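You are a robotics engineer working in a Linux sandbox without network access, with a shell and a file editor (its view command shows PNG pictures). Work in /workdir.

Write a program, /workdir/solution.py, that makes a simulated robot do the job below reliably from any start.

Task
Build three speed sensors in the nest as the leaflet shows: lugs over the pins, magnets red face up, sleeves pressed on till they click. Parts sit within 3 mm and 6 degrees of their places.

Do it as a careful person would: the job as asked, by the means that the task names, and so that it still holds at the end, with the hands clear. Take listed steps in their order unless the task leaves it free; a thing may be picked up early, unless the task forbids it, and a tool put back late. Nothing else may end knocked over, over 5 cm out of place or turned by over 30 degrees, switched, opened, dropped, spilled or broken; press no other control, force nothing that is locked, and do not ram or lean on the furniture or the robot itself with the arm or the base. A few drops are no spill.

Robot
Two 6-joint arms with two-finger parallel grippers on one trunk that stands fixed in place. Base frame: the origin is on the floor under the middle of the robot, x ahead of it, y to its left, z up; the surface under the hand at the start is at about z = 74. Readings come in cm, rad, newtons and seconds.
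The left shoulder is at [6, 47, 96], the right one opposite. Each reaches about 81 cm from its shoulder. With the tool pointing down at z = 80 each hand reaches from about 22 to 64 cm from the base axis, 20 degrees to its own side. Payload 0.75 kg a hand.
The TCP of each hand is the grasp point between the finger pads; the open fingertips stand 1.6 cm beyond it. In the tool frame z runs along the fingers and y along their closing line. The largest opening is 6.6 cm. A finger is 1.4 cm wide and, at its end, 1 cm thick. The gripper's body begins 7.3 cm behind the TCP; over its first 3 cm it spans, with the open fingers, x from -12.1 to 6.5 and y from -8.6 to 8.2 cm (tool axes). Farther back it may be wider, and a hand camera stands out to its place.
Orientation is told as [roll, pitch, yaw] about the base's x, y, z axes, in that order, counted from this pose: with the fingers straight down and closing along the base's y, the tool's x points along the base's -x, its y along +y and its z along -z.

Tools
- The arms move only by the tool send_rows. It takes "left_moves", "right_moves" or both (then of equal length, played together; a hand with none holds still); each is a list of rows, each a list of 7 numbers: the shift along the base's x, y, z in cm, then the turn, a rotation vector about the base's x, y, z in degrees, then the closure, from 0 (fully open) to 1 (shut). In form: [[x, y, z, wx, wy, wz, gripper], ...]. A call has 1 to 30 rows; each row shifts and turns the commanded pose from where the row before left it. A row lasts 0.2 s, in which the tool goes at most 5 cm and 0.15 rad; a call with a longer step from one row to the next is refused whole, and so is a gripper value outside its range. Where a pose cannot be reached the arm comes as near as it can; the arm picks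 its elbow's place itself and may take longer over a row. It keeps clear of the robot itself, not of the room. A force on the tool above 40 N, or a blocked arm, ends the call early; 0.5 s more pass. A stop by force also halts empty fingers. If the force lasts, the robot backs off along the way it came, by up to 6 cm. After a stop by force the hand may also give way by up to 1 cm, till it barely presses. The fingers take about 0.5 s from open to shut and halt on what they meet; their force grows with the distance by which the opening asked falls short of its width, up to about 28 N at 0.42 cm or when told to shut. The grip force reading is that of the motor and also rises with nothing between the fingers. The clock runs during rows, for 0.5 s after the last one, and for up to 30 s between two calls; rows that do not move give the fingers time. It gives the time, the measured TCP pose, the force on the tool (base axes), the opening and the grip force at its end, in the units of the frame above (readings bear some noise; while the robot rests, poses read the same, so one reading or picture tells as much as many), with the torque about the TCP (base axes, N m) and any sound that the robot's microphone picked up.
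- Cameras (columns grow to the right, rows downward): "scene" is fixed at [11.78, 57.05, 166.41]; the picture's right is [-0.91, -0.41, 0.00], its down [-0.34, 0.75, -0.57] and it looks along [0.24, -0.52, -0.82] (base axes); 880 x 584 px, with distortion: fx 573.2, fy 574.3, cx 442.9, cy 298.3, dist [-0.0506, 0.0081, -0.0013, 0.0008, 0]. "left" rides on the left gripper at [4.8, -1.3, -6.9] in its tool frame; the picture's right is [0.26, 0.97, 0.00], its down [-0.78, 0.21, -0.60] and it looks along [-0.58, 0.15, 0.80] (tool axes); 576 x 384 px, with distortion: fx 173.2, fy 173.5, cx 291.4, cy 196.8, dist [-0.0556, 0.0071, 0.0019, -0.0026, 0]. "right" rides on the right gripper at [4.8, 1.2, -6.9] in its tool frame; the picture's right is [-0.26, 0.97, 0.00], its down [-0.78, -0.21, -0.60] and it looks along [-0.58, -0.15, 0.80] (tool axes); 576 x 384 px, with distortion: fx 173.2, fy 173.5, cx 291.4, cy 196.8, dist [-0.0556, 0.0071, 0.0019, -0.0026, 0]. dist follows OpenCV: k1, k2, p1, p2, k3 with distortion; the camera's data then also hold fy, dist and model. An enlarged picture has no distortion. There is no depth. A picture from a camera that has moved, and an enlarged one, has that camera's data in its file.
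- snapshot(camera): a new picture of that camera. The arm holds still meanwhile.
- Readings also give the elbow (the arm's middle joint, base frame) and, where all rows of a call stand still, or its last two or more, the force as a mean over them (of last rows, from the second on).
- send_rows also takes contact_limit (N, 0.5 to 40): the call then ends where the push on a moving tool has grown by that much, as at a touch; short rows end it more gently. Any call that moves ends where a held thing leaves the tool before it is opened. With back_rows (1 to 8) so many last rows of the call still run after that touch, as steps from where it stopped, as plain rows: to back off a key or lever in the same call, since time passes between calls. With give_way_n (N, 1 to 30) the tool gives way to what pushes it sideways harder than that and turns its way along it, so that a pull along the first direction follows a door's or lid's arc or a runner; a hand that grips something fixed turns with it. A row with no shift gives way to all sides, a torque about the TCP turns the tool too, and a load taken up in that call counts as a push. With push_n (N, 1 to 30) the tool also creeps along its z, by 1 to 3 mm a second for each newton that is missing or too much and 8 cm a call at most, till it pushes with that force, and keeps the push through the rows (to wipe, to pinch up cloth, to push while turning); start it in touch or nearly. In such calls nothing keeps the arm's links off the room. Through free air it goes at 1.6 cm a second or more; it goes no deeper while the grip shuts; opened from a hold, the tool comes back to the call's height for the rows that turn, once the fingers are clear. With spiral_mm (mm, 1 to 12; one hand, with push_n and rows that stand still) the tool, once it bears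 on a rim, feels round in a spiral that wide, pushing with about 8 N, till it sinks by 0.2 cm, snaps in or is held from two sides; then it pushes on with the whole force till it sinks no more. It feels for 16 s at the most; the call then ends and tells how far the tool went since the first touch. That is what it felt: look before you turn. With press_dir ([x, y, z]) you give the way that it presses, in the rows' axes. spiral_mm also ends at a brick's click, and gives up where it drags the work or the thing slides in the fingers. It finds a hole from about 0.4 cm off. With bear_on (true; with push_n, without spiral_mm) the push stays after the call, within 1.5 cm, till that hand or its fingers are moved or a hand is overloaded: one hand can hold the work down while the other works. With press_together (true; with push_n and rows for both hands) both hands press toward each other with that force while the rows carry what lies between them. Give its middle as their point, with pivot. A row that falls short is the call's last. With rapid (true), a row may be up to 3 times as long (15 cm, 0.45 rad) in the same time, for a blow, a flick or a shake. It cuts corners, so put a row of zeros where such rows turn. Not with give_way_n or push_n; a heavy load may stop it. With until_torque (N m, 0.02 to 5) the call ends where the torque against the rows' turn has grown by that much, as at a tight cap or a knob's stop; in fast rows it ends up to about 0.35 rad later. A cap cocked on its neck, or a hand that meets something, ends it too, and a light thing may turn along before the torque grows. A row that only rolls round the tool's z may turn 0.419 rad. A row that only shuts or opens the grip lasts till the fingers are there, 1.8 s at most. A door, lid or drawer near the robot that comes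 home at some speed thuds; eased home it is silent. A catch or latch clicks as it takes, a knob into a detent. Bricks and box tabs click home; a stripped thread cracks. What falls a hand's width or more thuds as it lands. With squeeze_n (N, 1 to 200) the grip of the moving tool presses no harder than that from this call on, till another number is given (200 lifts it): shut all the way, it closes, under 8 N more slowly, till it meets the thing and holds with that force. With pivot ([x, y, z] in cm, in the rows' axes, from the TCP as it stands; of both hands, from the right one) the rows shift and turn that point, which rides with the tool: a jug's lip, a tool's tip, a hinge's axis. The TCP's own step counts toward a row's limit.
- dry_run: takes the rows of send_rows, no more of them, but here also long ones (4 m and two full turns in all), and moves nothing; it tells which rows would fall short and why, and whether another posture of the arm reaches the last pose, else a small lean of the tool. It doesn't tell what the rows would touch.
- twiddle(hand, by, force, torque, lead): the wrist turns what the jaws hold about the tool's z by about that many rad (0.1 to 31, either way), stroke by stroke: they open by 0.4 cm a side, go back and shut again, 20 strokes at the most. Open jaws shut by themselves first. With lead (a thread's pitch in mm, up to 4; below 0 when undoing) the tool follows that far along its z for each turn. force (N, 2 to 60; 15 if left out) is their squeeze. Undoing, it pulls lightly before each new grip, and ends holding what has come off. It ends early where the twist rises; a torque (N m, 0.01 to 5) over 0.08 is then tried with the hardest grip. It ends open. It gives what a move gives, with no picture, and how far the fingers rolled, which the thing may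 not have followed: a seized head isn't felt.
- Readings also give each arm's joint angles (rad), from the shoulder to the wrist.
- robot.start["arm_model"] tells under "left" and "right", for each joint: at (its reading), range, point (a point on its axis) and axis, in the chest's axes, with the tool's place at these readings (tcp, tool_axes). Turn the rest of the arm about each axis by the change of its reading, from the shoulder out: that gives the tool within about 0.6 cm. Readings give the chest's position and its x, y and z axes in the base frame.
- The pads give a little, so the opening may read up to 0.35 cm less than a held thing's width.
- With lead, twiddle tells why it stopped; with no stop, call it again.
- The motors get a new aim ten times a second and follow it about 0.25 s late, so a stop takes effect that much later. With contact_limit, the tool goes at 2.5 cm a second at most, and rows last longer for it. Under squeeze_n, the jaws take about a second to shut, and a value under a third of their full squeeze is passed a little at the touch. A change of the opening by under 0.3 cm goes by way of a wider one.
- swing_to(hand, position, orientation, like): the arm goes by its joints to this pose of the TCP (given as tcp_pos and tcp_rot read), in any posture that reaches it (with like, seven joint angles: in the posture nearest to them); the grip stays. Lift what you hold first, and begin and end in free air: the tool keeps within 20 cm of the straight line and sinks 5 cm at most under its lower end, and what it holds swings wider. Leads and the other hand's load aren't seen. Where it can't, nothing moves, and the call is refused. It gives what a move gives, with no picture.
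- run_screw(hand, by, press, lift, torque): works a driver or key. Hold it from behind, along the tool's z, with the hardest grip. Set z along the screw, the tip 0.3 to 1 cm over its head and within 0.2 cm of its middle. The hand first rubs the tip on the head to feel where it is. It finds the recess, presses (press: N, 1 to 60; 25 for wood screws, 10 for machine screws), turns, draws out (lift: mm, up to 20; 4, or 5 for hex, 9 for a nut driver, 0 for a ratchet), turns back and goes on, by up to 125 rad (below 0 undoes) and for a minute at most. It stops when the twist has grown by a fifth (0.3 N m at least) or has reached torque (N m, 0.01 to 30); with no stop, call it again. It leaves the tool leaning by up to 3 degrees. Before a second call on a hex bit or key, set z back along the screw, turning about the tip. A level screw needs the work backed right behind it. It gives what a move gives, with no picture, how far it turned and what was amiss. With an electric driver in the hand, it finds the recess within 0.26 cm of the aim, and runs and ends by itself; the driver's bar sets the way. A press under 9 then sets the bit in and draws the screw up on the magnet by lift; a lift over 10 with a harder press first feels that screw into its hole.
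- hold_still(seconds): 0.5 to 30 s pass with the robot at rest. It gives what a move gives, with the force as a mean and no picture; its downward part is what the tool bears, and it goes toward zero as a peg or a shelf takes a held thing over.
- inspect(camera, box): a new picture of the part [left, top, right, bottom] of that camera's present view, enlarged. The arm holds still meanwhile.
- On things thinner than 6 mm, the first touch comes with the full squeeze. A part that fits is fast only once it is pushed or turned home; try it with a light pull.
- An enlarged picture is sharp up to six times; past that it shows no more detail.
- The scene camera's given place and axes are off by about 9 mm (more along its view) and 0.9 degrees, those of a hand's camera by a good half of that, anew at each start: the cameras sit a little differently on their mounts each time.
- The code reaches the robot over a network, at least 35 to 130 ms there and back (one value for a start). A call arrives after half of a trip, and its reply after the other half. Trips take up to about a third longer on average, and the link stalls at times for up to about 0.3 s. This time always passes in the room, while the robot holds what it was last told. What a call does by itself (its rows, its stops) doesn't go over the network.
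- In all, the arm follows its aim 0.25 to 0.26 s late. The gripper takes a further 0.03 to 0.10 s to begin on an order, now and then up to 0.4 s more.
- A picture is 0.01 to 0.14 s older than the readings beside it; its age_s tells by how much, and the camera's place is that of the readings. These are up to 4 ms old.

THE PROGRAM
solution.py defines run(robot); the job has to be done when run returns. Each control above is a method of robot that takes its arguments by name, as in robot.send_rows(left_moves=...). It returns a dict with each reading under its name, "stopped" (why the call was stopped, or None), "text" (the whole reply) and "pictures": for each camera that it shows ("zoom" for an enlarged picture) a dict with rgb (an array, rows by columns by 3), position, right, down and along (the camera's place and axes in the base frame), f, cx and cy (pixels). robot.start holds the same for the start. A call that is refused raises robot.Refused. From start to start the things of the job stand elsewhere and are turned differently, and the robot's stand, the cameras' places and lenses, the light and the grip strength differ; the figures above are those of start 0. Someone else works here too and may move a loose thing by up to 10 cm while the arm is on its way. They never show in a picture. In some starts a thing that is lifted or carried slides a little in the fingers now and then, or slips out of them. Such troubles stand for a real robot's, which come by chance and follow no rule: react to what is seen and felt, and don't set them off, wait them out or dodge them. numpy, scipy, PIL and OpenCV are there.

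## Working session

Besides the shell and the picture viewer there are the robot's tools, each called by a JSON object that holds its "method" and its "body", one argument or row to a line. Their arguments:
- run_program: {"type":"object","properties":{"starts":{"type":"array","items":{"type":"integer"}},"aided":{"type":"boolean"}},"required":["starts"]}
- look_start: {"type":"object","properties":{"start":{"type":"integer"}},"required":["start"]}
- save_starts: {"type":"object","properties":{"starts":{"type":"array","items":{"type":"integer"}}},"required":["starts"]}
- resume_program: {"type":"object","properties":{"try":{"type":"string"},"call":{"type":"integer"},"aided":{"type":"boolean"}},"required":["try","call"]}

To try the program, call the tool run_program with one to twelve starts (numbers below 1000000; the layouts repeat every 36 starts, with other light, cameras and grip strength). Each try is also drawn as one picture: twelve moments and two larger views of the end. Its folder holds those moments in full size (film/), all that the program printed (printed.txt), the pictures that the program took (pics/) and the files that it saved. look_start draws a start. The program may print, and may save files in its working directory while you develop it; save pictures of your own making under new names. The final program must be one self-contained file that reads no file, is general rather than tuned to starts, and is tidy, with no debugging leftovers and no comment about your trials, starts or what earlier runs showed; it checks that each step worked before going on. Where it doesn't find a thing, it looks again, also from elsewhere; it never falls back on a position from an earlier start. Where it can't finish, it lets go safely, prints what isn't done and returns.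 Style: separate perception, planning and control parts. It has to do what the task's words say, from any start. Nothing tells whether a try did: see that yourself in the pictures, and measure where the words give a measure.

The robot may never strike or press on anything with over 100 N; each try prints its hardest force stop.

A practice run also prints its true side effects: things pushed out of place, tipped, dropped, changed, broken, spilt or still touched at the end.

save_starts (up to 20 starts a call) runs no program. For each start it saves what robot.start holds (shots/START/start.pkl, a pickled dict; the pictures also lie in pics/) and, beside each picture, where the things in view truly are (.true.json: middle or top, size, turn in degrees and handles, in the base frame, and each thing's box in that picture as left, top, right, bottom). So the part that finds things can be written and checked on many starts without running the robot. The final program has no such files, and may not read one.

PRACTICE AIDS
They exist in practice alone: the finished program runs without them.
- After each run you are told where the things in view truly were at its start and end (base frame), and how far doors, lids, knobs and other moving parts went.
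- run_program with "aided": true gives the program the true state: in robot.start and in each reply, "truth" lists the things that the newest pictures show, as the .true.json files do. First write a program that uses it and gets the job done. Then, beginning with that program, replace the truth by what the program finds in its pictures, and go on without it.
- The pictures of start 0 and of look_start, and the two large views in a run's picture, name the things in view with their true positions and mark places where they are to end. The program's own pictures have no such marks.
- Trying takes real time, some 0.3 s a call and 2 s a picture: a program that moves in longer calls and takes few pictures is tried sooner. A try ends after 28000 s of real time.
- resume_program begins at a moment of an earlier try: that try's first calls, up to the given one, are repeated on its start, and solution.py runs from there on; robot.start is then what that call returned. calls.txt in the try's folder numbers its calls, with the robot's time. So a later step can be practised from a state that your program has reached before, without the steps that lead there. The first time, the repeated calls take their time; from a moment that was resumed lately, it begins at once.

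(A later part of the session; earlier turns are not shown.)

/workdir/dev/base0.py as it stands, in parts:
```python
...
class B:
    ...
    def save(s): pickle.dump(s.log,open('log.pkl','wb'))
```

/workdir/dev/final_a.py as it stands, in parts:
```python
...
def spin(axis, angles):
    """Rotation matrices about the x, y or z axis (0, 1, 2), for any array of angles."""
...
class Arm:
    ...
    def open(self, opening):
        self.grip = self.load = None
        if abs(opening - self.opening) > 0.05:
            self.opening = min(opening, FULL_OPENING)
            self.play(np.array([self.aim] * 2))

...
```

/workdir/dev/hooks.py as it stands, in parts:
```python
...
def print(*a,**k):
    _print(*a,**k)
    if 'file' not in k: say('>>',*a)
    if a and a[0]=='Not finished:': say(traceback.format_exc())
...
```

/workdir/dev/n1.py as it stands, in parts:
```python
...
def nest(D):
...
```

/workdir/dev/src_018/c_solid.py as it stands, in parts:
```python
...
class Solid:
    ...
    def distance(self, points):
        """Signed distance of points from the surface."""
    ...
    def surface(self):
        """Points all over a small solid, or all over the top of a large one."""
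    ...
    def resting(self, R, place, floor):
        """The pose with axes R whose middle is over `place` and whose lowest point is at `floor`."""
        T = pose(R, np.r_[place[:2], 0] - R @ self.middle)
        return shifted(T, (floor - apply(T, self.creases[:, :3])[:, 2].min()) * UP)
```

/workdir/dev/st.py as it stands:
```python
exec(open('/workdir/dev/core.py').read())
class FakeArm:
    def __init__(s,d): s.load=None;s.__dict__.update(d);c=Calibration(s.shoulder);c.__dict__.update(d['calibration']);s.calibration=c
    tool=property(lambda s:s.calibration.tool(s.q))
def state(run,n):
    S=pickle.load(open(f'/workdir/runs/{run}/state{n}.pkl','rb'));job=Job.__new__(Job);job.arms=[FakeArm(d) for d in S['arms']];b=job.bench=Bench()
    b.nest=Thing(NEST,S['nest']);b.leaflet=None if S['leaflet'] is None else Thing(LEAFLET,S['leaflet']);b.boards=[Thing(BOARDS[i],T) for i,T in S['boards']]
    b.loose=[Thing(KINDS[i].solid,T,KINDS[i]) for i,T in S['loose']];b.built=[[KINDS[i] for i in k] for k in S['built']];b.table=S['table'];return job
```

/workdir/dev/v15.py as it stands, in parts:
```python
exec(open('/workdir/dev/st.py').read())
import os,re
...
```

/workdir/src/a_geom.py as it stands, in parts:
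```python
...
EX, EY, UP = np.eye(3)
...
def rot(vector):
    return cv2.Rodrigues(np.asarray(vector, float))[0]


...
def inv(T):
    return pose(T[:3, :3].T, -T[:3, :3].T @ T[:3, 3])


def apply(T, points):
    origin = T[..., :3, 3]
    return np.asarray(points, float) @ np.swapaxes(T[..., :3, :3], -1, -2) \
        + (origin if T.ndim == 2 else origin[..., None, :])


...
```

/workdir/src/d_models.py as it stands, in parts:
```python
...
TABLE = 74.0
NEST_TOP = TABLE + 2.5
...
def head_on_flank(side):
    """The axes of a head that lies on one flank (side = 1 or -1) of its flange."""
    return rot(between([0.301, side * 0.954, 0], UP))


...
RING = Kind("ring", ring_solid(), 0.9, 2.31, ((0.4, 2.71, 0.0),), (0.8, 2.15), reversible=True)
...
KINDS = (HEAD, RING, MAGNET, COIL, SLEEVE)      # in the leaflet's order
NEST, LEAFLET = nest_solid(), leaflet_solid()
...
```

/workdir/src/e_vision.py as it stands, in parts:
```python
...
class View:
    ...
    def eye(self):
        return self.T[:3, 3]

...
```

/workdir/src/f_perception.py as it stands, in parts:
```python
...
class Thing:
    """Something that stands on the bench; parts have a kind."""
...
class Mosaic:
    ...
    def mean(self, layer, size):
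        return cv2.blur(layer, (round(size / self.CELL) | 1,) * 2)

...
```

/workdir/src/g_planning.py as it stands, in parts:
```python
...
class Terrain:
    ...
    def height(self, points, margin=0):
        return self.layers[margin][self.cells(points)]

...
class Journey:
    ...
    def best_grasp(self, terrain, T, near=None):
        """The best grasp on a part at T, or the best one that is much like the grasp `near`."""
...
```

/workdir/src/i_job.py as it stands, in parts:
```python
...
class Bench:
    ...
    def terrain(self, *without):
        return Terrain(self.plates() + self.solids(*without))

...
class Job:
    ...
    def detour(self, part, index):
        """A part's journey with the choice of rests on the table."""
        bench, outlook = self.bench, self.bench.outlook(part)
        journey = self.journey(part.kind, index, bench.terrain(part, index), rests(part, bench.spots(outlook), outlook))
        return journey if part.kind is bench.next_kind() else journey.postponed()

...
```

```bash
cd /workdir; ./lg 034_start41 90 400 | cut -c1-180
```

```text
102 leaflet [62.84 10.38 74.] tilt 0.0 yaw -0
113 boards ['[40.16 -25.43 74.] tilt 0.0 yaw 0', '[38.05 28.67 74.] tilt 0.0 yaw 1']
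117 #0 identify magnet e0.83 c0.94 n353 [64.03 38.95 74.62] tilt 0.2 yaw -0
121 #1 identify head e0.89 c0.94 n460 [54.07 15.32 77.28] tilt 0.2 yaw 125
125 #2 identify ring e0.88 c1.00 n388 [58.15 3.34 74.43] tilt 0.3 yaw -0
129 #3 identify head e0.87 c0.94 n434 [54.37 -2.24 77.21] tilt 0.2 yaw -177
134 #4 identify coil e0.76 c0.76 n390 [51.13 -11.23 74.96] tilt 0.3 yaw 0
138 #5 identify ring e0.86 c1.00 n382 [66.25 -15.62 74.63] tilt 0.6 yaw 0
142 #6 identify coil e0.75 c0.84 n396 [58.7 -24.48 75.02] tilt 0.5 yaw 0
146 #7 identify sleeve e0.81 c1.00 n385 [46.73 -40.28 75.94] tilt 0.4 yaw 0
150 #8 identify ring e0.87 c1.00 n380 [28.05 -31.58 74.37] tilt 0.3 yaw -0
154 #9 identify sleeve e0.81 c1.00 n375 [28.09 -24.85 75.73] tilt 0.5 yaw -0
158 #10 identify sleeve e0.76 c1.00 n387 [32.13 -7.03 75.79] tilt 0.3 yaw -0
162 #11 identify coil e0.76 c0.79 n397 [32.24 8.36 74.92] tilt 0.3 yaw -0
167 #12 identify magnet e0.83 c0.91 n352 [38.23 20.35 75.31] tilt 0.2 yaw 0
171 #13 identify head e0.89 c0.93 n441 [30.64 43.03 77.28] tilt 0.3 yaw 95
175 #14 identify magnet e0.85 c0.92 n352 [39.1 47.12 74.62] tilt 0.4 yaw -0
175 MOVE head [30.64 43.03 77.28] tilt 0.0 yaw 95 to 2 stops 1
175 grasp left cost 0.1 d 1.88 lean 0 az 35 q [-0.12 0.15 2.48 -0. 0.51 -0.73]
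177 #15 confirm head e0.95 c0.94 n209 moved [-0.01 -0.05 0.02] [0.3 -0.22 -0.04]
177 grasp left cost 0.1 d 1.88 lean -0 az 35 q [-0.12 0.15 2.48 0. 0.51 -0.73]
181 #16 confirm head e0.94 c0.92 n420 moved [0. -0. 0.02] [0.3 -0.21 0.04]
187 lined: left 0.03 rt [-0. -0.3] turn [-0.1 0.4 0.3] Fz 6.6 [-0.3 -1.2] [-0.1 0.8] [-0. 0.4] [0.3 0.5] [0.2 0.2]
188 closed 1.77 24.7
190 #17 held head e0.94 c1.00 n175 moved [-0.05 0.05 0.17] [-1.12 -1. -0.01]
190 stop ('[42.01 9.68 76.5] tilt 0.0 yaw 0', True)
192 #18 find_station nest e0.87 c1.00 n125 moved [0.04 -0.01 -0.03] [0.05 -0.1 -0.03]
193 #19 held head e0.93 c0.97 n176 moved [-0. 0. 0.] [0.03 -0.08 0.03]
198 lined: left 0.02 rt [-0.4 -0.4] turn [0.3 0.1 -0.1] Fz 5.2 [-0.9 -0.2] [-0.3 0.] [-0.5 -0.1] [-0.7 -0.2]
204 lowered: left 0.19 rt [-0.4 -0.5] turn [-0.1 -0.2 -0.5] Fz 11.0 [-0.4 -0.4] [0.6 -0.3] z75.95 z75.60 z75.18 z75.01
210 #20 fit_station head e0.90 c1.00 n221 moved [-0.06 0.09 -0.05] [-0.02 -0.24 -0.33]
210 gauge 2 -0.05
210 MOVE head [54.07 15.32 77.28] tilt 0.0 yaw 125 to 1 stops 1
210 grasp left cost 0.3 d 1.88 lean 7 az 35 q [-0.62 0.94 0.98 0.13 1.18 -1.28]
212 #21 confirm head e0.93 c0.92 n213 moved [0.1 -0.07 0.04] [0.22 -0.12 -0.03]
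212 grasp left cost 0.3 d 1.88 lean 8 az 35 q [-0.62 0.95 0.97 0.13 1.18 -1.28]
216 #22 confirm head e0.92 c0.90 n422 moved [-0.02 0.02 0.01] [0.22 -0.06 -0.]
222 lined: left 0.08 rt [0.5 -0.6] turn [0. -0.1 0.3] Fz 4.3 [-2. 0.5] [-0.4 0.2] [-0.1 0.2] [0.4 0.9] [0.1 -0.8]
223 closed 1.77 25.4
225 #23 held head e0.89 c1.00 n183 moved [0.04 -0.09 0.09] [1.42 0.8 0.03]
225 stop ('[42.03 2.18 76.5] tilt 0.0 yaw 0', True)
228 #24 find_station nest e0.90 c1.00 n108 moved [0.11 -0.05 -0.01] [0. 0.06 0.05]
229 #25 held head e0.90 c0.99 n182 moved [-0. 0. 0.] [-0.05 0.1 0.01]
236 lined: left -0.17 rt [-0.1 0.9] turn [0.1 0.2 -0.1] Fz 3.5 [-1.7 1.2] [-1.7 0.3] [-0.6 0.6] [0.4 0.4] [0. -0.4] [0.3 -0.4]
243 lowered: left 0.15 rt [0. 0.2] turn [-0.1 0.1 0.2] Fz 8.9 [-0.1 0.9] z76.29 z76.05 z75.69 z75.49 z75.02 z75.01
249 #26 fit_station head e0.86 c1.00 n228 moved [0.08 0.02 -0.02] [-0.13 -0.11 0.28]
249 gauge 1 -0.02
249 MOVE head [54.37 -2.24 77.21] tilt 0.0 yaw -177 to 0 stops 145
249 grasp right cost 5.6 d 1.88 lean 30 az 63 q [0.69 0.97 1.01 0.32 0.7 -0.61]
252 #27 confirm head e0.89 c0.98 n228 moved [0.01 0.01 0.16] [-0.09 -0.16 0.21]
252 grasp right cost 5.6 d 1.88 lean 30 az 64 q [0.69 0.98 1. 0.32 0.7 -0.62]
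256 #28 confirm head e0.89 c0.98 n456 moved [0. 0.03 0.] [-0.06 -0.22 -0.02]
262 lined: left -0.14 rt [0.3 -1.9] turn [0.1 0.2 0.1] Fz 4.0 [-0.4 -0.7] [-0.3 0.1] [0.4 -0.8] [-0.7 0.1] [0.3 1.6]
269 lined: left -0.07 rt [0.2 -0.4] turn [-0.1 -0.1 0.5] Fz 4.1 [0.4 1.3] [0.1 0.6] [-0.3 0.8] [0. 0.2] [-0.1 -0.3] [0.4 -0.5]
270 closed 1.73 24.5
272 #29 held head e0.78 c0.99 n162 moved [0.02 0. 0.16] [0.11 -0.23 -0.13]
272 stop ('[30. 0.82 75.5] tilt 0.0 yaw 90', False)
275 #30 held head e0.82 c0.96 n163 moved [-0.01 0.01 -0.] [0. -0.02 -0.03]
278 lined: left 3.15 rt [6.7 -5.9] turn [0.6 -2.1 -0.7] Fz 18.5 [3.7 -2.1] [3.7 -2.1]
280 lined: left 3.03 rt [6. -3.9] turn [0.5 -1.5 -0.2] Fz 18.5 [3.7 -2.1]
280 lowered: left 3.78 rt [6. -3.9] turn [0.5 -1.5 -0.2] Fz 18.5
283 !! None ['heard: thud']
283 MOVE head [30.52 0.47 80.57] tilt 1.6 yaw 90 to 0 stops 1
283 grasp right cost 0.2 d 1.88 lean 1 az 60 q [1.11 0.82 1.11 -0.02 1.19 0.07]
285 #31 confirm head e0.18 c0.03 n206 moved [0.38 0.95 0.06] [0.46 0.3 0.28]
285 >> Setback: a head is not where it was seen
294 #32 identify head e0.83 c0.76 n428 [35.15 5.54 76.04] tilt 89.9 yaw -152
294 MOVE head [35.15 5.54 76.04] tilt 89.9 yaw -152 to 0 stops 289
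294 grasp left cost inf d 0.6 lean 14 az -62 q [-1.3 1.59 1.02 2.12 1.96 2.43]
294 >> Setback: no grip on a head leads to its place
303 #33 identify head e0.87 c0.70 n446 [35.04 5.46 76.08] tilt 90.0 yaw -152
303 MOVE head [35.04 5.46 76.08] tilt 90.0 yaw -152 to 0 stops 289
303 grasp left cost inf d 0.6 lean 14 az -62 q [-1.3 1.58 1.02 2.11 1.96 2.43]
303 >> Setback: no grip on a head leads to its place
311 #34 identify head e0.83 c0.62 n452 [35.01 5.41 76.05] tilt 90.3 yaw -152
313 #35 identify head e0.82 c0.67 n668 [35.06 5.43 76.07] tilt 90.1 yaw -152
313 MOVE head [35.06 5.43 76.07] tilt 90.1 yaw -152 to 0 stops 289
313 grasp left cost inf d 0.6 lean 14 az -62 q [-1.3 1.58 1.02 2.11 1.96 2.43]
313 >> Setback: no grip on a head leads to its place
321 #36 identify head e0.82 c0.61 n444 [35.02 5.41 76.06] tilt 90.3 yaw -152
323 #37 identify head e0.81 c0.65 n673 [35.05 5.42 76.08] tilt 90.1 yaw -152
323 MOVE head [35.05 5.42 76.08] tilt 90.1 yaw -152 to 0 stops 289
323 grasp left cost inf d 0.6 lean 14 az -62 q [-1.3 1.59 1.01 2.11 1.96 2.43]
323 >> Setback: no grip on a head leads to its place
331 #38 identify head e0.84 c0.62 n447 [35.02 5.42 76.06] tilt 90.3 yaw -152
331 MOVE head [35.02 5.42 76.06] tilt 90.3 yaw -152 to 0 stops 289
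331 grasp left cost inf d 0.6 lean 14 az -61 q [-1.3 1.58 1.02 2.11 1.96 2.43]
331 >> Setback: no grip on a head leads to its place
339 #39 identify head e0.82 c0.61 n439 [35. 5.4 76.06] tilt 90.1 yaw -152
341 #40 identify head e0.82 c0.70 n668 [35.05 5.42 76.07] tilt 90.1 yaw -152
341 MOVE head [35.05 5.42 76.07] tilt 90.1 yaw -152 to 0 stops 289
341 grasp left cost inf d 0.6 lean 14 az -62 q [-1.3 1.59 1.02 2.11 1.96 2.43]
341 >> Setback: no grip on a head leads to its place
349 #41 identify head e0.82 c0.59 n449 [35.01 5.4 76.02] tilt 90.3 yaw -152
351 #42 identify head e0.80 c0.65 n680 [35.02 5.42 76.07] tilt 90.1 yaw -152
351 MOVE head [35.02 5.42 76.07] tilt 90.1 yaw -152 to 0 stops 289
351 grasp left cost inf d 0.6 lean 14 az -62 q [-1.3 1.58 1.02 2.11 1.96 2.43]
351 >> Setback: no grip on a head leads to its place
359 #43 identify head e0.81 c0.60 n458 [34.99 5.41 76.03] tilt 90.5 yaw -152
361 #44 identify head e0.78 c0.65 n675 [35.03 5.43 76.07] tilt 90.2 yaw -152
361 MOVE head [35.03 5.43 76.07] tilt 90.2 yaw -152 to 0 stops 289
361 grasp left cost inf d 0.6 lean 14 az -62 q [-1.3 1.58 1.02 2.11 1.96 2.43]
361 >> Setback: no grip on a head leads to its place
361 >> Not finished: dev limit
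361 Traceback (most recent call last):
362 >> Sensor 1 lacks its head, ring, magnet, coil, sleeve.
362 >> Sensor 2 lacks its ring, magnet, coil, sleeve.
362 >> Sensor 3 lacks its ring, magnet, coil, sleeve.
362 END cpu 373
```

View /workdir/runs/034_start41/film.png

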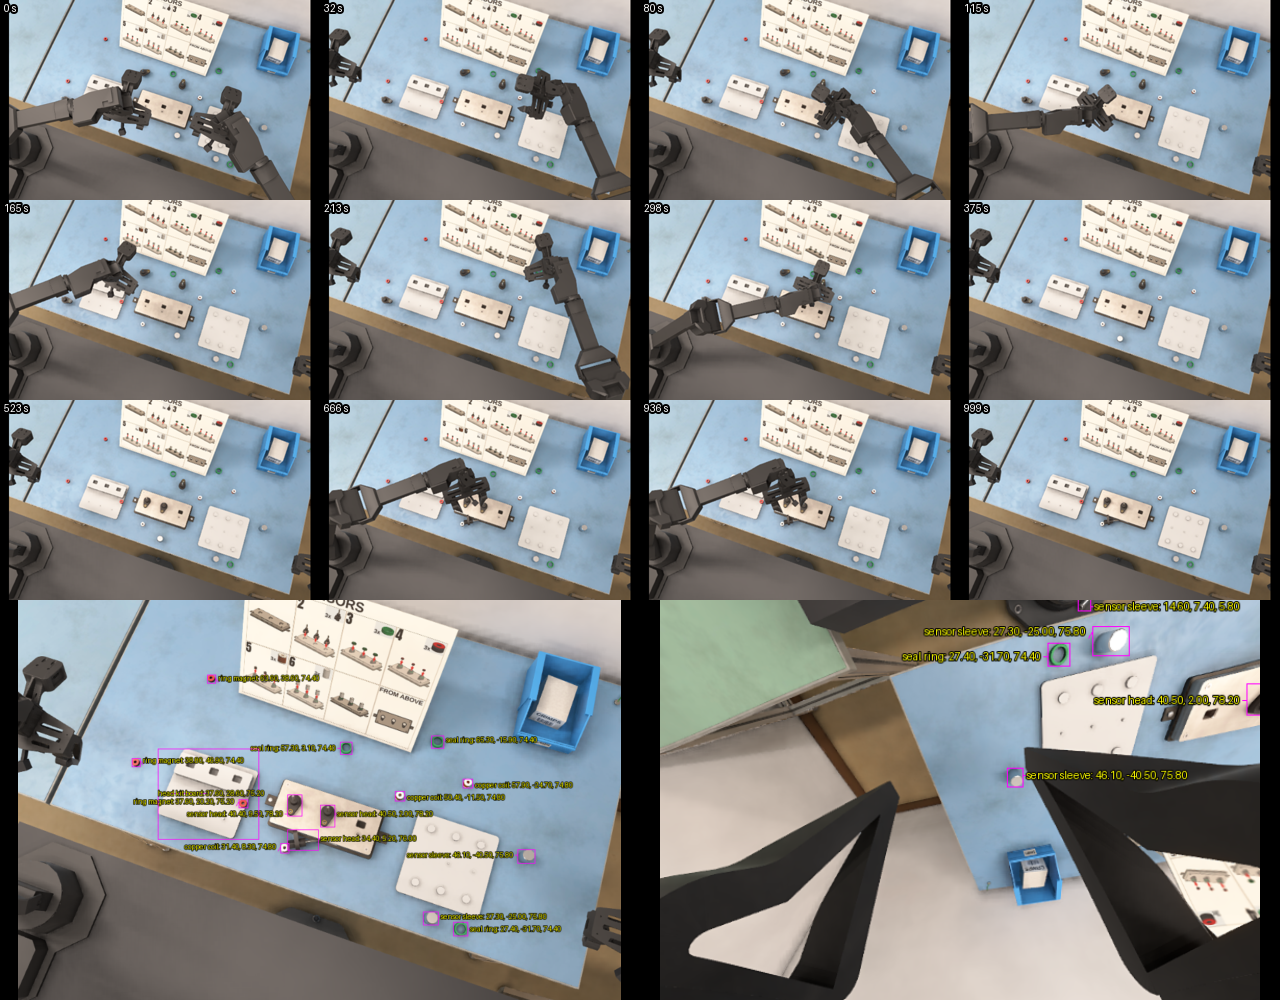

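```bash
cd /workdir && export OMP_NUM_THREADS=1 && ls runs/034_start41/film; sed -n '272,286p' runs/034_start41/calls.txt | tr '\n' ';'; python3 dev/pv.py 034_start41 275 285 301 303 311 313; python3 - <<'E'
from PIL import Image
import glob
fs=sorted(glob.glob('/workdir/runs/034_start41/film/*'))
fs=[f for f in fs if 'end' not in f][:12]
W=Image.new('RGB',(4*330,3*200))
for k,f in enumerate(fs):
    im=Image.open(f);w,h=im.size
    W.paste(im.crop((int(w*.3),int(h*.45),int(w*.3)+330,int(h*.45)+200)),(k%4*330,k//4*200))
W.save('/tmp/f.png')
E
```

```text
00_0s.png
01_32s.png
02_80s.png
03_115s.png
04_165s.png
05_213s.png
06_298s.png
07_375s.png
08_523s.png
09_666s.png
10_936s.png
11_999s.png
272 553.1 s inspect;273 560.0 s send_rows;274 561.7 s send_rows;275 561.8 s inspect;276 564.7 s send_rows;277 565.7 s send_rows;278 566.8 s send_rows;279 568.8 s send_rows;280 569.9 s send_rows;281 570.7 s send_rows;282 571.9 s send_rows;283 574.2 s send_rows;284 580.5 s send_rows;285 580.6 s inspect;286 583.2 s send_rows;
```

View /tmp/m.png

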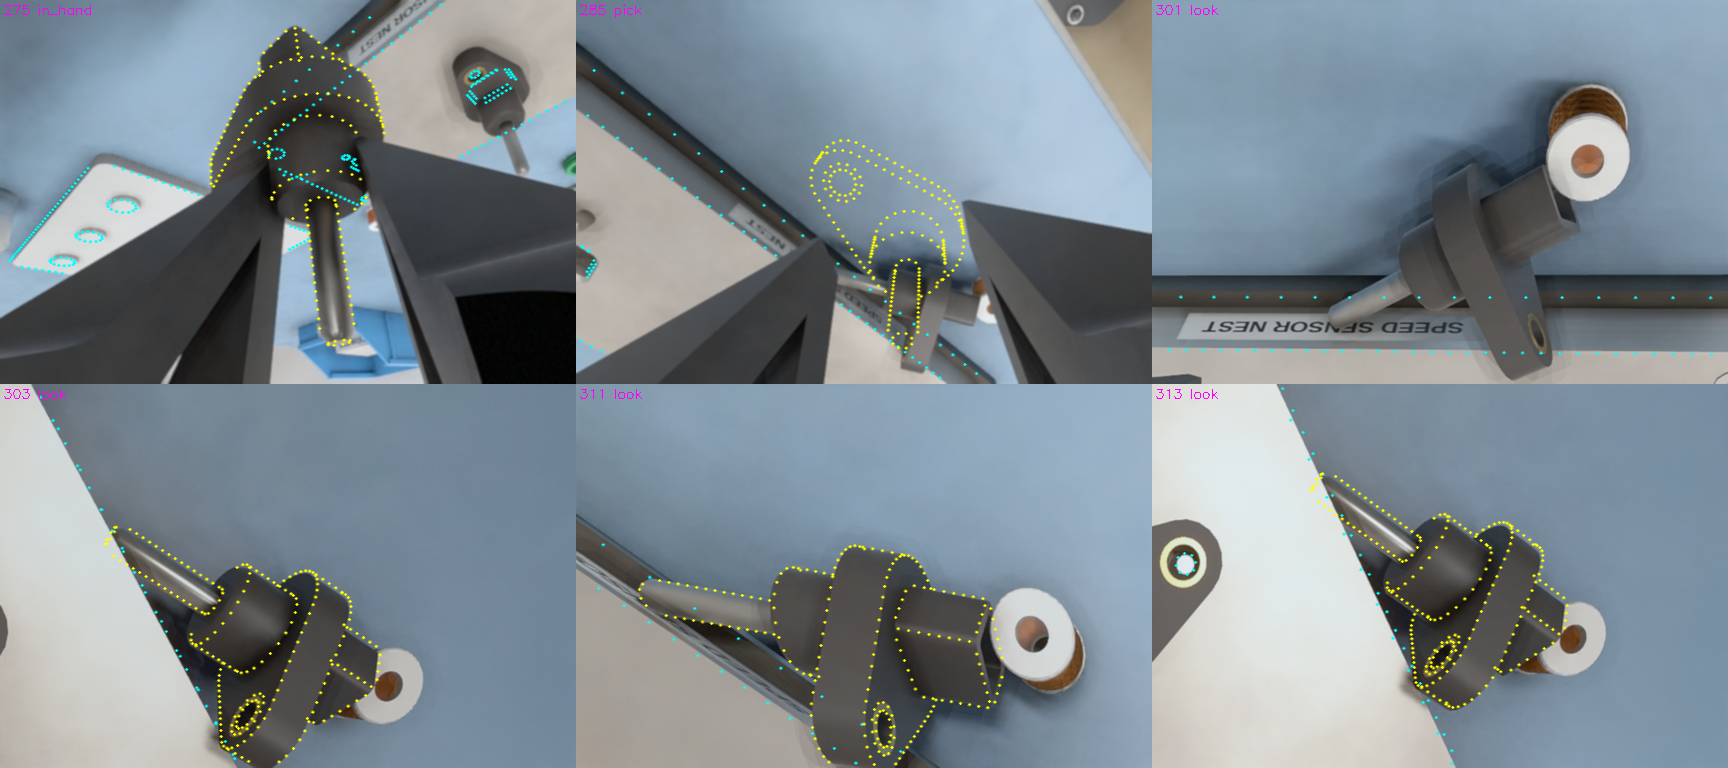

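View /tmp/f.png

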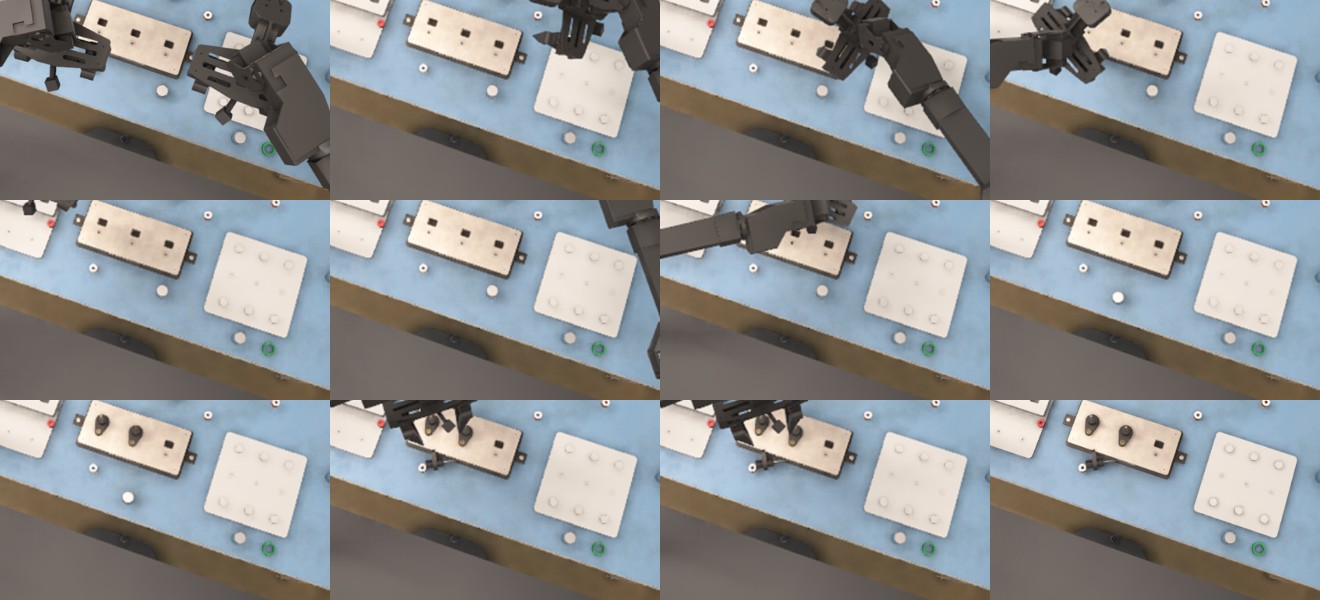

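```bash
cd /workdir && sed -n 1,177p src/d_models.py; sed -n '/^def colour_shares/,/^class Fit/p;/^class Sheet/,/^def /p' src/e_vision.py | head -120; grep -n "dev limit" -B6 -A3 dev/hooks.py
```

```text
# ======================================================================================
# MODELS: the parts, the fixtures and the hand
# ======================================================================================

TABLE = 74.0
NEST_TOP = TABLE + 2.5
TABLE_WIDTH = 120.0             # the nest is bolted on midway
POCKETS = (-7.5, 0.0, 7.5)      # along the nest's y
FULL_OPENING = 6.6


def head_solid():
    """Origin under the flange, pole along z, lug along -x."""
    lug = (-2.345, 0)
    creases = [teardrop(1.495, 0.79, 2.345, z) for z in (0, 0.9)]
    creases += [arc(r, z, 14, lug) for r in (0.328, 0.475) for z in (0, 0.9)]
    creases += [arc(0.941, 0.9, 24), arc(0.941, 2.16, 24), arc(0.297, 2.31, 10), arc(0.197, 5.0, 8)]
    creases += [rectangle(0.646, 0.845, 0.15, z, 0.25) for z in (-1.5, 0)]
    creases += [line([x, y, -1.5], [x, y, 0], 8) for x in (-0.606, 0.606) for y in (-0.805, 0.805)]
    bodies = [tube(1.495 - 0.705 * k, 0, 0.9, centre=(-2.345 * k, 0)) for k in np.linspace(0, 1, 5)]
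    bodies += [tube(0.941, 0, 2.16), tube(0.79, 0, 2.31), tube(0.297, 0, 4.9), block(0.646, 0.845, -1.5, 0, 0.15)]
    walls = [(1.495, 0, 0.9, 0), (0.79, 0, 0.9, -2.345), (0.941, 0.9, 2.16, 0), (0.297, 2.31, 4.8, 0)]
    marks = {"dark": [arc(1.25, 0, 8), arc(1.25, 0.9, 8), arc(1.495, 0.45, 6, (0, 0), -1.8, 1.8),
                      arc(0.941, 1.6, 8), arc(0.6, 2.31, 4), rectangle(0.646, 0.845, 0.3, -0.8, 1)],
             "brass": [arc(0.4, z, 6, lug) for z in (0, 0.9)]}
    return Solid(creases, bodies, walls, marks)


def head_on_flank(side):
    """The axes of a head that lies on one flank (side = 1 or -1) of its flange."""
    return rot(between([0.301, side * 0.954, 0], UP))


def ring_solid():
    creases = [arc(r, z, 40) for r in (0.985, 1.278) for z in (0, 0.8)] + [arc(1.356, z, 48) for z in (0.1, 0.7)]
    return Solid(creases, [tube(1.356, 0.1, 0.7, 0.985), tube(1.278, 0, 0.8, 0.985)], [(1.356, 0.1, 0.7, 0)],
                 {"green": [arc(1.12, z, 12) for z in (0, 0.8)]})


def magnet_solid():
    """The red face is on top."""
    creases = [arc(0.333, z, 20) for z in (0, 0.705, 0.8)] + [arc(0.85, z, 40) for z in (0.033, 0.705)]
    creases += [arc(0.817, z, 40) for z in (0, 0.8)]
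    return Solid(creases, [tube(0.85, 0.033, 0.767, 0.333), tube(0.817, 0, 0.8, 0.333)], [(0.85, 0.033, 0.767, 0)],
                 {"red": [arc(0.6, 0.8, 12)], "dark": [arc(0.85, 0.35, 8), arc(0.6, 0, 12)]})


def coil_solid():
    creases = [arc(0.335, z, 20) for z in (0, 0.16, 1.44, 1.6)] + [arc(0.785, z, 40) for z in (0.16, 1.44)]
    creases += [arc(0.85, z, 40) for z in (0.04, 0.16, 1.44, 1.56)]
    bodies = [tube(0.85, 0.04, 0.16, 0.335), tube(0.85, 1.44, 1.56, 0.335), tube(0.785, 0, 1.6, 0.335)]
    marks = {"copper": [arc(0.785, z, 10) for z in (0.5, 1.1)], "pale": [arc(0.6, z, 8) for z in (0, 1.6)]}
    return Solid(creases, bodies, [(0.785, 0.16, 1.44, 0)], marks)


def sleeve_solid():
    """Origin in the open end."""
    creases = [arc(1.232, z, 48) for z in (0, 0.54, 3.41)] + [arc(1.103, 3.56, 48), arc(0.99, 0, 40)]
    return Solid(creases, [tube(1.232, 0, 3.41, 0.99), tube(1.103, 3.36, 3.56)], [(1.232, 0, 3.41, 0)])


def nest_solid():
    """Origin in the mouth of the middle pocket; the pins lie along -x."""
    middle, tabs = (-0.8, 0), [(-0.8, -12.9), (-0.8, 12.9)]
    creases = [rectangle(5.0, 11.25, 0.6, 0, 0.45, middle), rectangle(5.48, 11.7, 0.8, -1.55, 0.9, middle)]
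    for y in POCKETS:
        creases += [rectangle(0.84, 1.04, 0.3, 0, 0.2, (0, y)), rectangle(0.69, 0.89, 0.2, -0.18, 0.25, (0, y)),
                    arc(0.2, 0.76, 8, (-2.3, y))]
    creases += [arc(0.42, 0.07, 10, (x - 0.8, y)) for x in (-4, 4) for y in (-10.2, 10.2)]
    creases += [rectangle(1.2, 1.0, 0.1, -2.2, 0.7, tab) for tab in tabs]
    bodies = [block(5, 11.25, -2.5, 0, 0.6, middle), block(5.48, 11.7, -2.5, -1.55, 0.8, middle)]
    bodies += [block(1.2, 1.0, -2.5, -2.1, 0, tab) for tab in tabs] + [tube(0.55, -2.5, -1.7, 0, tab) for tab in tabs]
    bodies += [tube(0.2, 0, 0.76, 0, (-2.3, y)) for y in POCKETS]
    pocket_floors = [[x, y + d, -0.1] for y in POCKETS for x in (-0.2, 0.2) for d in (-0.3, 0.3)]
    return Solid(creases, bodies, marks={"dark": [pocket_floors]}, skin=0.22)


def board_solid(depth, studs, rail=False):
    """A kit board with rows of three studs (x, radius), and maybe a rail with pockets."""
    rows = (-5.5, 0, 5.5)
    creases = [rectangle(depth / 2, 9, 0.8, 0.8, 0.5)]
    creases += [arc(r, 1.2, int(6 + 10 * r), (x, y)) for x, r in studs for y in rows]
    bodies = [block(depth / 2, 9, 0, 0.8, 0.8)] + [tube(r, 0, 1.2, 0, (x, y)) for x, r in studs for y in rows]
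    if rail:
        creases += [rectangle(2.5, 8.5, 0.5, 2.5, 0.5, (4, 0))]
        creases += [rectangle(0.75, 0.95, 0.2, 2.5, 0.4, (4.5, y)) for y in rows]
        bodies += [block(2.5, 8.5, 0, 2.5, 0.5, (4, 0))]
    return Solid(creases, bodies, marks={"pale": [[[x, y, 0.8] for x in (-7, -2) for y in (-8, -3, 3, 8)]]}, skin=0.1)


def leaflet_solid():
    """Origin in the middle of its foot; it leans back along x."""
    top = np.array([14.0, 0, 26.3])
    creases = [line(-21 * EY + end, 21 * EY + end, 40) for end in (0 * top, top)]
    creases += [line(y * EY, y * EY + top, 24) for y in (-21, 21)]
    steps = np.linspace(0, 1, 21)[1:]
    bodies = [block(0.6, 21, 0, k * top[2], 0, (k * top[0] - 0.6, 0)) for k in steps]
    bodies += [block(3, 21, 0, 0.5, 0, (16.4, 0))]
    marks = {"pale": [line(-20.2 * EY + k * top, 20.2 * EY + k * top, 28) for k in (0.03, 0.15, 0.35)],
             "blue": [line([x, -23, 0], [x, 23, 0], 30) for x in (-0.8, -2.5)]
             + [line([0, y, 0], [8, y, 0], 8) for y in (-24, -22, 22, 24)]}
    return Solid(creases, bodies, marks=marks, skin=1.0)


@dataclass(eq=False)
class Kind:
    """A kind of part. Heights are along its axis, or along the head's for `seat` and `mouth`."""
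    name: str
    solid: Solid
    seat: float         # where its origin ends
    mouth: float        # where its origin is when it first meets what guides it
    holds: tuple        # where it can be gripped: (height, diameter, cost)
    face: tuple         # where it can be pressed: (height, opening of the fingers)
    round: bool = True
    reversible: bool = False


HEAD = Kind("head", head_solid(), 0.0, 1.5, ((1.6, 1.88, 0.0), (3.5, 0.6, 2.0), (4.2, 0.6, 2.5)), (0.9, 2.3),
            round=False)
RING = Kind("ring", ring_solid(), 0.9, 2.31, ((0.4, 2.71, 0.0),), (0.8, 2.15), reversible=True)
MAGNET = Kind("magnet", magnet_solid(), 2.31, 5.0, ((0.4, 1.7, 0.0),), (0.8, 1.0))
COIL = Kind("coil", coil_solid(), 3.11, 5.0, ((0.8, 1.64, 0.0),), (1.6, 1.0), reversible=True)
SLEEVE = Kind("sleeve", sleeve_solid(), 1.7, 4.71, ((1.7, 2.46, 0.0), (2.6, 2.46, 0.2)), (3.56, 0.3))
KINDS = (HEAD, RING, MAGNET, COIL, SLEEVE)      # in the leaflet's order
NEST, LEAFLET = nest_solid(), leaflet_solid()
BOARDS = (board_solid(16, [(-4.5, 0.22)], rail=True), board_solid(18, [(-6, 0.85), (0, 0.22), (6, 0.85)]))

FINGERTIP = np.array([0.32, 0, 1.56])       # midway between the tips' edges, in the tool's frame


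def finger_section(opening, depth):
    """The span in x and in y of the finger on the +y side, `depth` behind its tip."""
    inner = opening / 2 + 0.099 * depth
    return (-0.18 - 0.359 * depth, 0.82 + 0.194 * depth), (inner, inner + 0.17 + 0.348 * depth)


def finger_corners(opening, depth):
    xs, ys = finger_section(opening, depth)
    return np.array([[x, y, FINGERTIP[2] - depth] for x in xs for y in ys])


def fingers_solid(opening):
    """The edges of both fingers that the hand's own camera sees."""
    tip, back = finger_corners(opening, 0), finger_corners(opening, 4)
    window = [[x, opening / 2 + 0.099 * depth, FINGERTIP[2] - depth]
              for x, depth in ((0.2, 1.8), (0.592, 3.8), (-0.524, 3.8))]
    edges = np.vstack([line(tip[0], tip[2], 14), line(tip[2], back[2], 14), line(tip[0], back[0], 20),
                       line(tip[3], back[3], 20), line(window[0], window[1], 8), line(window[0], window[2], 8)])
    return Solid([edges, edges * [1, -1, 1, 1, -1, 1]], [tube(0.1, 0.5, 0.6)], skin=1.0)


def hand_hulls(opening, load, mount, margin):
    """The fingers and a load of points, a little enlarged, as convex hulls in the frame of a camera at `mount`."""
    finger, hulls = np.vstack([finger_corners(opening, 0), finger_corners(opening, 8.5)]), []
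    for points in (finger, finger * [1, -1, 1], *([] if load is None else [load])):
        planes = ConvexHull(apply(inv(mount), points)).equations
        hulls.append(np.unique(np.c_[planes[:, :3], margin - planes[:, 3]].round(4), axis=0))
    return hulls


def pad_points(opening):
    """Points on the gripping face of either finger."""
    x, depth = grid(np.linspace(-0.2, 0.85, 4), np.linspace(0, 1.2, 5))
    pad = np.c_[x, opening / 2 + 0.099 * depth, FINGERTIP[2] - depth]
    return np.array([pad, pad * [1, -1, 1]])


def box_points(xs, ys, z, step):
    """Points round the rim of a level rectangle."""
    x, y = grid(*(np.linspace(a, b, int(np.ceil((b - a) / step)) + 1) for a, b in (xs, ys)))
    rim = np.isin(x, xs) | np.isin(y, ys)
    return np.c_[x, y, np.full(len(x), z)][rim]


@functools.lru_cache(maxsize=64)
def colour_shares(rgb, bright):
    """How well pixels match each named colour, from 0 to 1; `bright` is the picture's level."""
    r, g, b = np.moveaxis(np.log(rgb + 8), -1, 0)
    warm, yellow, level = r - g, g - b, rgb.max(-1) / bright
    blue = ramp(b - r, 0.06, 0.2)
    plain = ramp(np.abs(warm) + np.abs(yellow), 0.6, 0.4)
    return {"red": ramp(warm, 0.4, 0.65) * ramp(yellow, 0.45, 0.3),
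            "copper": ramp(warm, 0.3, 0.45) * ramp(yellow, 0.3, 0.45),
            "green": ramp(warm, -0.3, -0.5) * ramp(yellow, 0.1, 0.3),
            "brass": ramp(warm, 0.45, 0.35) * ramp(warm, -0.15, -0.05) * ramp(yellow, 0.25, 0.45),
            "dark": ramp(level, 0.62, 0.45) * ramp(b - r, 0.36, 0.22) * plain,
            "pale": ramp(level, 0.45, 0.6) * (1 - blue) * plain,
            "blue": blue * ramp(yellow, 0.05, -0.02)}


def sample(image, u, cubic=False):
    """Values of an image at pixel places u (rows x columns x 2)."""
    return cv2.remap(image, u.astype(np.float32), None, cv2.INTER_CUBIC if cubic else cv2.INTER_LINEAR,
                     borderMode=cv2.BORDER_REPLICATE)


class View:
    """An enlarged picture, with the camera's pose T and the fingers that stand in its way."""

    def __init__(self, picture, T, fingers=(), target=None):
        self.image = cv2.GaussianBlur(np.asarray(picture["rgb"], np.float32), (0, 0), 0.7)
        self.bright = float(np.percentile(self.image[::8, ::8].max(-1), 70)) + 1
        self.f, self.centre = picture["f"], np.array([picture["cx"], picture["cy"]])
        self.size = np.array(self.image.shape[1::-1])
        self.T, self.fingers, self.target = T, fingers, target

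    @property
    def eye(self):
        return self.T[:3, 3]

    def local(self, points):
        return (points - self.eye) @ self.T[:3, :3]

    def pixels(self, local):
        return self.f * local[..., :2] / np.maximum(local[..., 2:], 0.3) + self.centre

    def scale(self, point):
        """Pixels per cm at a point."""
        return self.f / max(self.local(point)[2], 1.0)

    def sees(self, local):
        """Which points, in the camera's frame, lie in the picture and not behind a finger."""
        u = self.pixels(local)
        return (u > 3).all(-1) & (u < self.size - 4).all(-1) & (local[..., 2] > 1) \
            & ~behind_hulls(local, self.fingers)

    def find_edges(self, u, normal, reach):
        """Distance along the normals to the likeliest edge near each pixel, and its contrast."""
        steps = np.arange(-reach - 1.5, reach + 1.6, 0.5)
        across = u[:, None] + normal[:, None] * steps[:, None]
        along = normal[:, None, ::-1] * [1, -1]
        profile = sum(sample(self.image, across + k * along, True) for k in (-1, 0, 1)) / 3
        slope = np.linalg.norm(profile[:, 2:] - profile[:, :-2], axis=2)
        peak = (slope[:, 1:-1] >= slope[:, 2:]) & (slope[:, 1:-1] > slope[:, :-2])
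        gain = 200 / (profile.mean((1, 2)) + 70)
        merit = peak * np.minimum(slope[:, 1:-1] * gain[:, None], 20)
        merit *= np.exp(-0.5 * (steps[2:-2] / (0.6 * reach)) ** 2)
        best, rows = merit.argmax(1), np.arange(len(u))
        a, b, c = (slope[rows, best + k] for k in range(3))
        place = steps[best + 2] + 0.25 * np.clip((a - c) / (a - 2 * b + c - 1e-6), -1, 1)
        return place, b * gain * (merit.max(1) > 0)

    def match(self, solid, T, drift, reach):
        """Gaps between the solid's edges and the picture's: gap, weight, and the gap's derivatives."""
        edges = solid.edges(apply(inv(T), self.eye))
        points = apply(T, edges[:, :3])
        keep = self.sees(self.local(points))
        if keep.sum() < 4:
            return np.zeros(0), np.zeros(0), np.zeros((0, 6)), np.zeros((0, 2))
        points, tangents = points[keep], edges[keep, 3:] @ T[:3, :3].T
        local = self.local(points)
        u = self.pixels(local)
        normal = unit(self.pixels(self.local(points + 0.01 * tangents)) - u)[:, ::-1] * [-1, 1]
        gap, contrast = self.find_edges(u + drift, normal, reach)
        pull = np.c_[normal, -(normal * local[:, :2]).sum(1) / local[:, 2]] * self.f / local[:, 2:]
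        pull = pull @ self.T[:3, :3].T
        lever = points - apply(T, solid.middle)
        return gap, ramp(contrast, 2, 10), np.c_[pull, np.cross(lever, pull)], normal

    def colours(self, solid, T):
        """For each colour of the solid, how well its marks in sight match."""
        found = {}
        for name, marks in solid.marks.items():
            local = self.local(apply(T, marks[solid.shows(marks, apply(inv(T), self.eye))]))
            local = local[self.sees(local)]
            if len(local):
                found[name] = colour_shares(sample(self.image, self.pixels(local)[None])[0], self.bright)[name]
        return found


def behind_hulls(points, hulls):
    """Whether the way from the origin to each point crosses a convex hull (rows n, d: n.x <= d)."""
    hidden = np.zeros(points.shape[:-1], bool)
    for hull in hulls:
        rate = points @ hull[:, :3].T + 1e-9
        share = hull[:, 3] / rate
        hidden |= np.where(rate < 0, share, 0).max(-1) < np.where(rate > 0, share, 1).min(-1).clip(None, 1)
    return hidden


@dataclass
class Fit:
class Sheet:
    """A picture laid flat on a plane: cell by cell the edges' directions and the colours.

    The cells cover `half` = (hx, hy) cm each way from the origin of `plane`, in its x and y.
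    """
    FINE = 3

    def __init__(self, view, plane, half, cell):
        self.view, self.plane, self.cell = view, plane, cell
        self.middle = np.ceil(np.asarray(half) / cell).astype(int)
        axes = [(np.arange((2 * n + 1) * self.FINE) - (n * self.FINE + 1)) * cell / self.FINE
                for n in self.middle]
        to_camera = (inv(view.T) @ plane).astype(np.float32)
74-        built=[[KINDS.index(k) for k in b] for b in job.bench.built],table=job.bench.table,last=job.last_seen,snapped=job.snapped),open(f'state{Dev.calls}.pkl','wb'))
75-    for a,r in zip(job.arms,robots): a.robot=r
76-    say('STATE',kind.name)
77-hook(Job,'advance',None,_state)
78-def _setback(*a,**k):
79-    Dev.bad+=1
80:    if Dev.bad>Dev.limit: raise GiveUp('dev limit')
81-Dev.bad=0;Dev.limit=8
82-hook(Job,'attempt',lambda r,j,step,*a:r or step.__name__=='park' or _setback())
83-def restore(job,path):
```

```bash
cd /workdir && export OMP_NUM_THREADS=1 && sed -n '/^class Sheet/,/^def hunt/p' src/e_vision.py | sed -n 12,48p; grep -n "def resting" -A7 src/c_solid.py; cat > dev/v16.py <<'E'
"""how often a fallen part next to / on the nest has no grasp"""
exec(open('/workdir/dev/st.py').read())
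rng=np.random.default_rng(1)
job=state('034_start41',175);b=job.bench;b.failed_grasps=[];b.used_spots=[];b.loose=[]
def fallen(kind,how,where):
    for _ in range(100000):
        R=spin(2,rng.uniform(0,6.283))@how
        p=apply(b.nest.T,[rng.uniform(-11,9),rng.uniform(-16,16),0])
        T=kind.solid.resting(R,p,NEST_TOP if where=='top' else TABLE);pts=apply(T,kind.solid.surface[::3])
        g=(pts[:,2]-ter.height(pts)).min()
        if g<-0.08: continue
        if where=='top':
            if ter.height(apply(T,kind.solid.middle))>NEST_TOP-0.1: return Thing(kind.solid,T,kind)
        elif NEST.distance(apply(inv(b.nest.T),pts)).min()<0.6: return Thing(kind.solid,T,kind)
N=int(sys.argv[1])
for kind in [k for k in KINDS if k.name in sys.argv[2:]]:
    k=KINDS.index(kind);b.built=[list(KINDS[:k]),list(KINDS[:k+1]),list(KINDS[:k])];ter=b.terrain()
    hows={'up':np.eye(3),'lying':spin(1,np.pi/2)} if kind.round else {'flank':head_on_flank(1),'pole':rot(0.295*np.cross([0.301,0.954,0],UP)*-1)@np.eye(3)}
    if not kind.round: hows['pole']=spin(0,0.295)@head_on_flank(1)
    for name,how in hows.items():
        if kind is RING and name=='lying': continue
        j=None
        for where in ('side','top'):
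            cs=[]
            for n in range(N):
                part=fallen(kind,how,where);b.loose=[]
                if j is None: j=job.detour(part,0)
                cs.append(j.best_grasp(ter,part.T).cost)
            cs=np.array(cs);print(kind.name,name,round(part.T[2,2],2),where,'none %d%%'%(100*np.isinf(cs).mean()),'median %.1f'%np.median(cs[np.isfinite(cs)]),flush=True)
E
(python3 dev/v16.py 60 head ring magnet > /tmp/a.txt 2>&1 & python3 dev/v16.py 60 coil sleeve > /tmp/b.txt 2>&1; wait); cat /tmp/a.txt /tmp/b.txt
```

```text
                for n in self.middle]
        to_camera = (inv(view.T) @ plane).astype(np.float32)
        local = axes[0].astype(np.float32)[:, None, None] * to_camera[:3, 0] \
            + axes[1].astype(np.float32)[None, :, None] * to_camera[:3, 1] + to_camera[:3, 3]
        blur = 0.4 * view.scale(plane[:3, 3]) * cell / self.FINE
        image = cv2.GaussianBlur(view.image, (0, 0), blur) if blur > 0.6 else view.image
        flat = sample(image, view.pixels(local))
        self.points = apply(view.T, local[1::self.FINE, 1::self.FINE])
        valid = view.sees(local[1::self.FINE, 1::self.FINE]).astype(np.uint8)
        self.valid = cv2.erode(valid, np.ones((3, 3), np.uint8)).astype(np.float32)
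        gx, gy = cv2.Sobel(flat, -1, 0, 1) / 8, cv2.Sobel(flat, -1, 1, 0) / 8
        xx, xy, yy = ((a * b).sum(-1) for a, b in ((gx, gx), (gx, gy), (gy, gy)))
        floor = ((flat.mean(-1) + 70) / 50) ** 2
        field = self.pooled(np.dstack([yy - xx, -2 * xy]) / (xx + yy + floor)[..., None])
        field = cv2.GaussianBlur(field * self.valid[..., None], (0, 0), 0.7)
        self.field = field[..., 0] + 1j * field[..., 1]
        self.rgb = self.pooled(flat)
        self.colours = {name: share * self.valid for name, share in colour_shares(self.rgb, view.bright).items()}

    def pooled(self, image):
        return cv2.resize(image, None, fx=1 / self.FINE, fy=1 / self.FINE, interpolation=cv2.INTER_AREA)

    def cells(self, points):
        """Where points fall on the sheet, seen from the camera, in cells from its middle."""
        to_plane = inv(self.plane)
        eye, points = apply(to_plane, self.view.eye), apply(to_plane, points)
        depth = np.maximum((eye[2] - points[:, 2:]) / eye[2], 0.05)
        return (eye[:2] + (points[:, :2] - eye[:2]) / depth) / self.cell

    def slid(self, layer, cells, weights, reach):
        """The weighted sum of a layer over some cells, for every shift of up to `reach` cells."""
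        cells = np.round(cells).astype(int)
        inside = (np.abs(cells) <= self.middle - reach).all(1)
        corners = cells[inside] + self.middle - reach
        windows = np.lib.stride_tricks.sliding_window_view(layer, (2 * reach + 1,) * 2)
        return np.tensordot(weights[inside].astype(layer.dtype), windows[corners[:, 0], corners[:, 1]], 1).real

111:    def resting(self, R, place, floor):
112-        """The pose with axes R whose middle is over `place` and whose lowest point is at `floor`."""
113-        T = pose(R, np.r_[place[:2], 0] - R @ self.middle)
114-        return shifted(T, (floor - apply(T, self.creases[:, :3])[:, 2].min()) * UP)
head flank -0.0 side none 1% median 13.4
head flank -0.0 top none 0% median 7.6
head pole -0.28 side none 3% median 15.7
head pole -0.28 top none 0% median 15.2
ring up 1.0 side none 0% median 0.9
ring up 1.0 top none 0% median 0.6
magnet up 1.0 side none 6% median 2.0
magnet up 1.0 top none 0% median 0.8
magnet lying 0.0 side none 36% median 13.5
magnet lying 0.0 top none 6% median 10.8
coil up 1.0 side none 0% median 1.3
coil up 1.0 top none 0% median 0.4
coil lying 0.0 side none 25% median 8.0
coil lying 0.0 top none 8% median 7.4
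sleeve up 1.0 side none 0% median 0.8
sleeve up 1.0 top none 0% median 0.3
sleeve lying 0.0 side none 6% median 10.4
sleeve lying 0.0 top none 3% median 9.4
```

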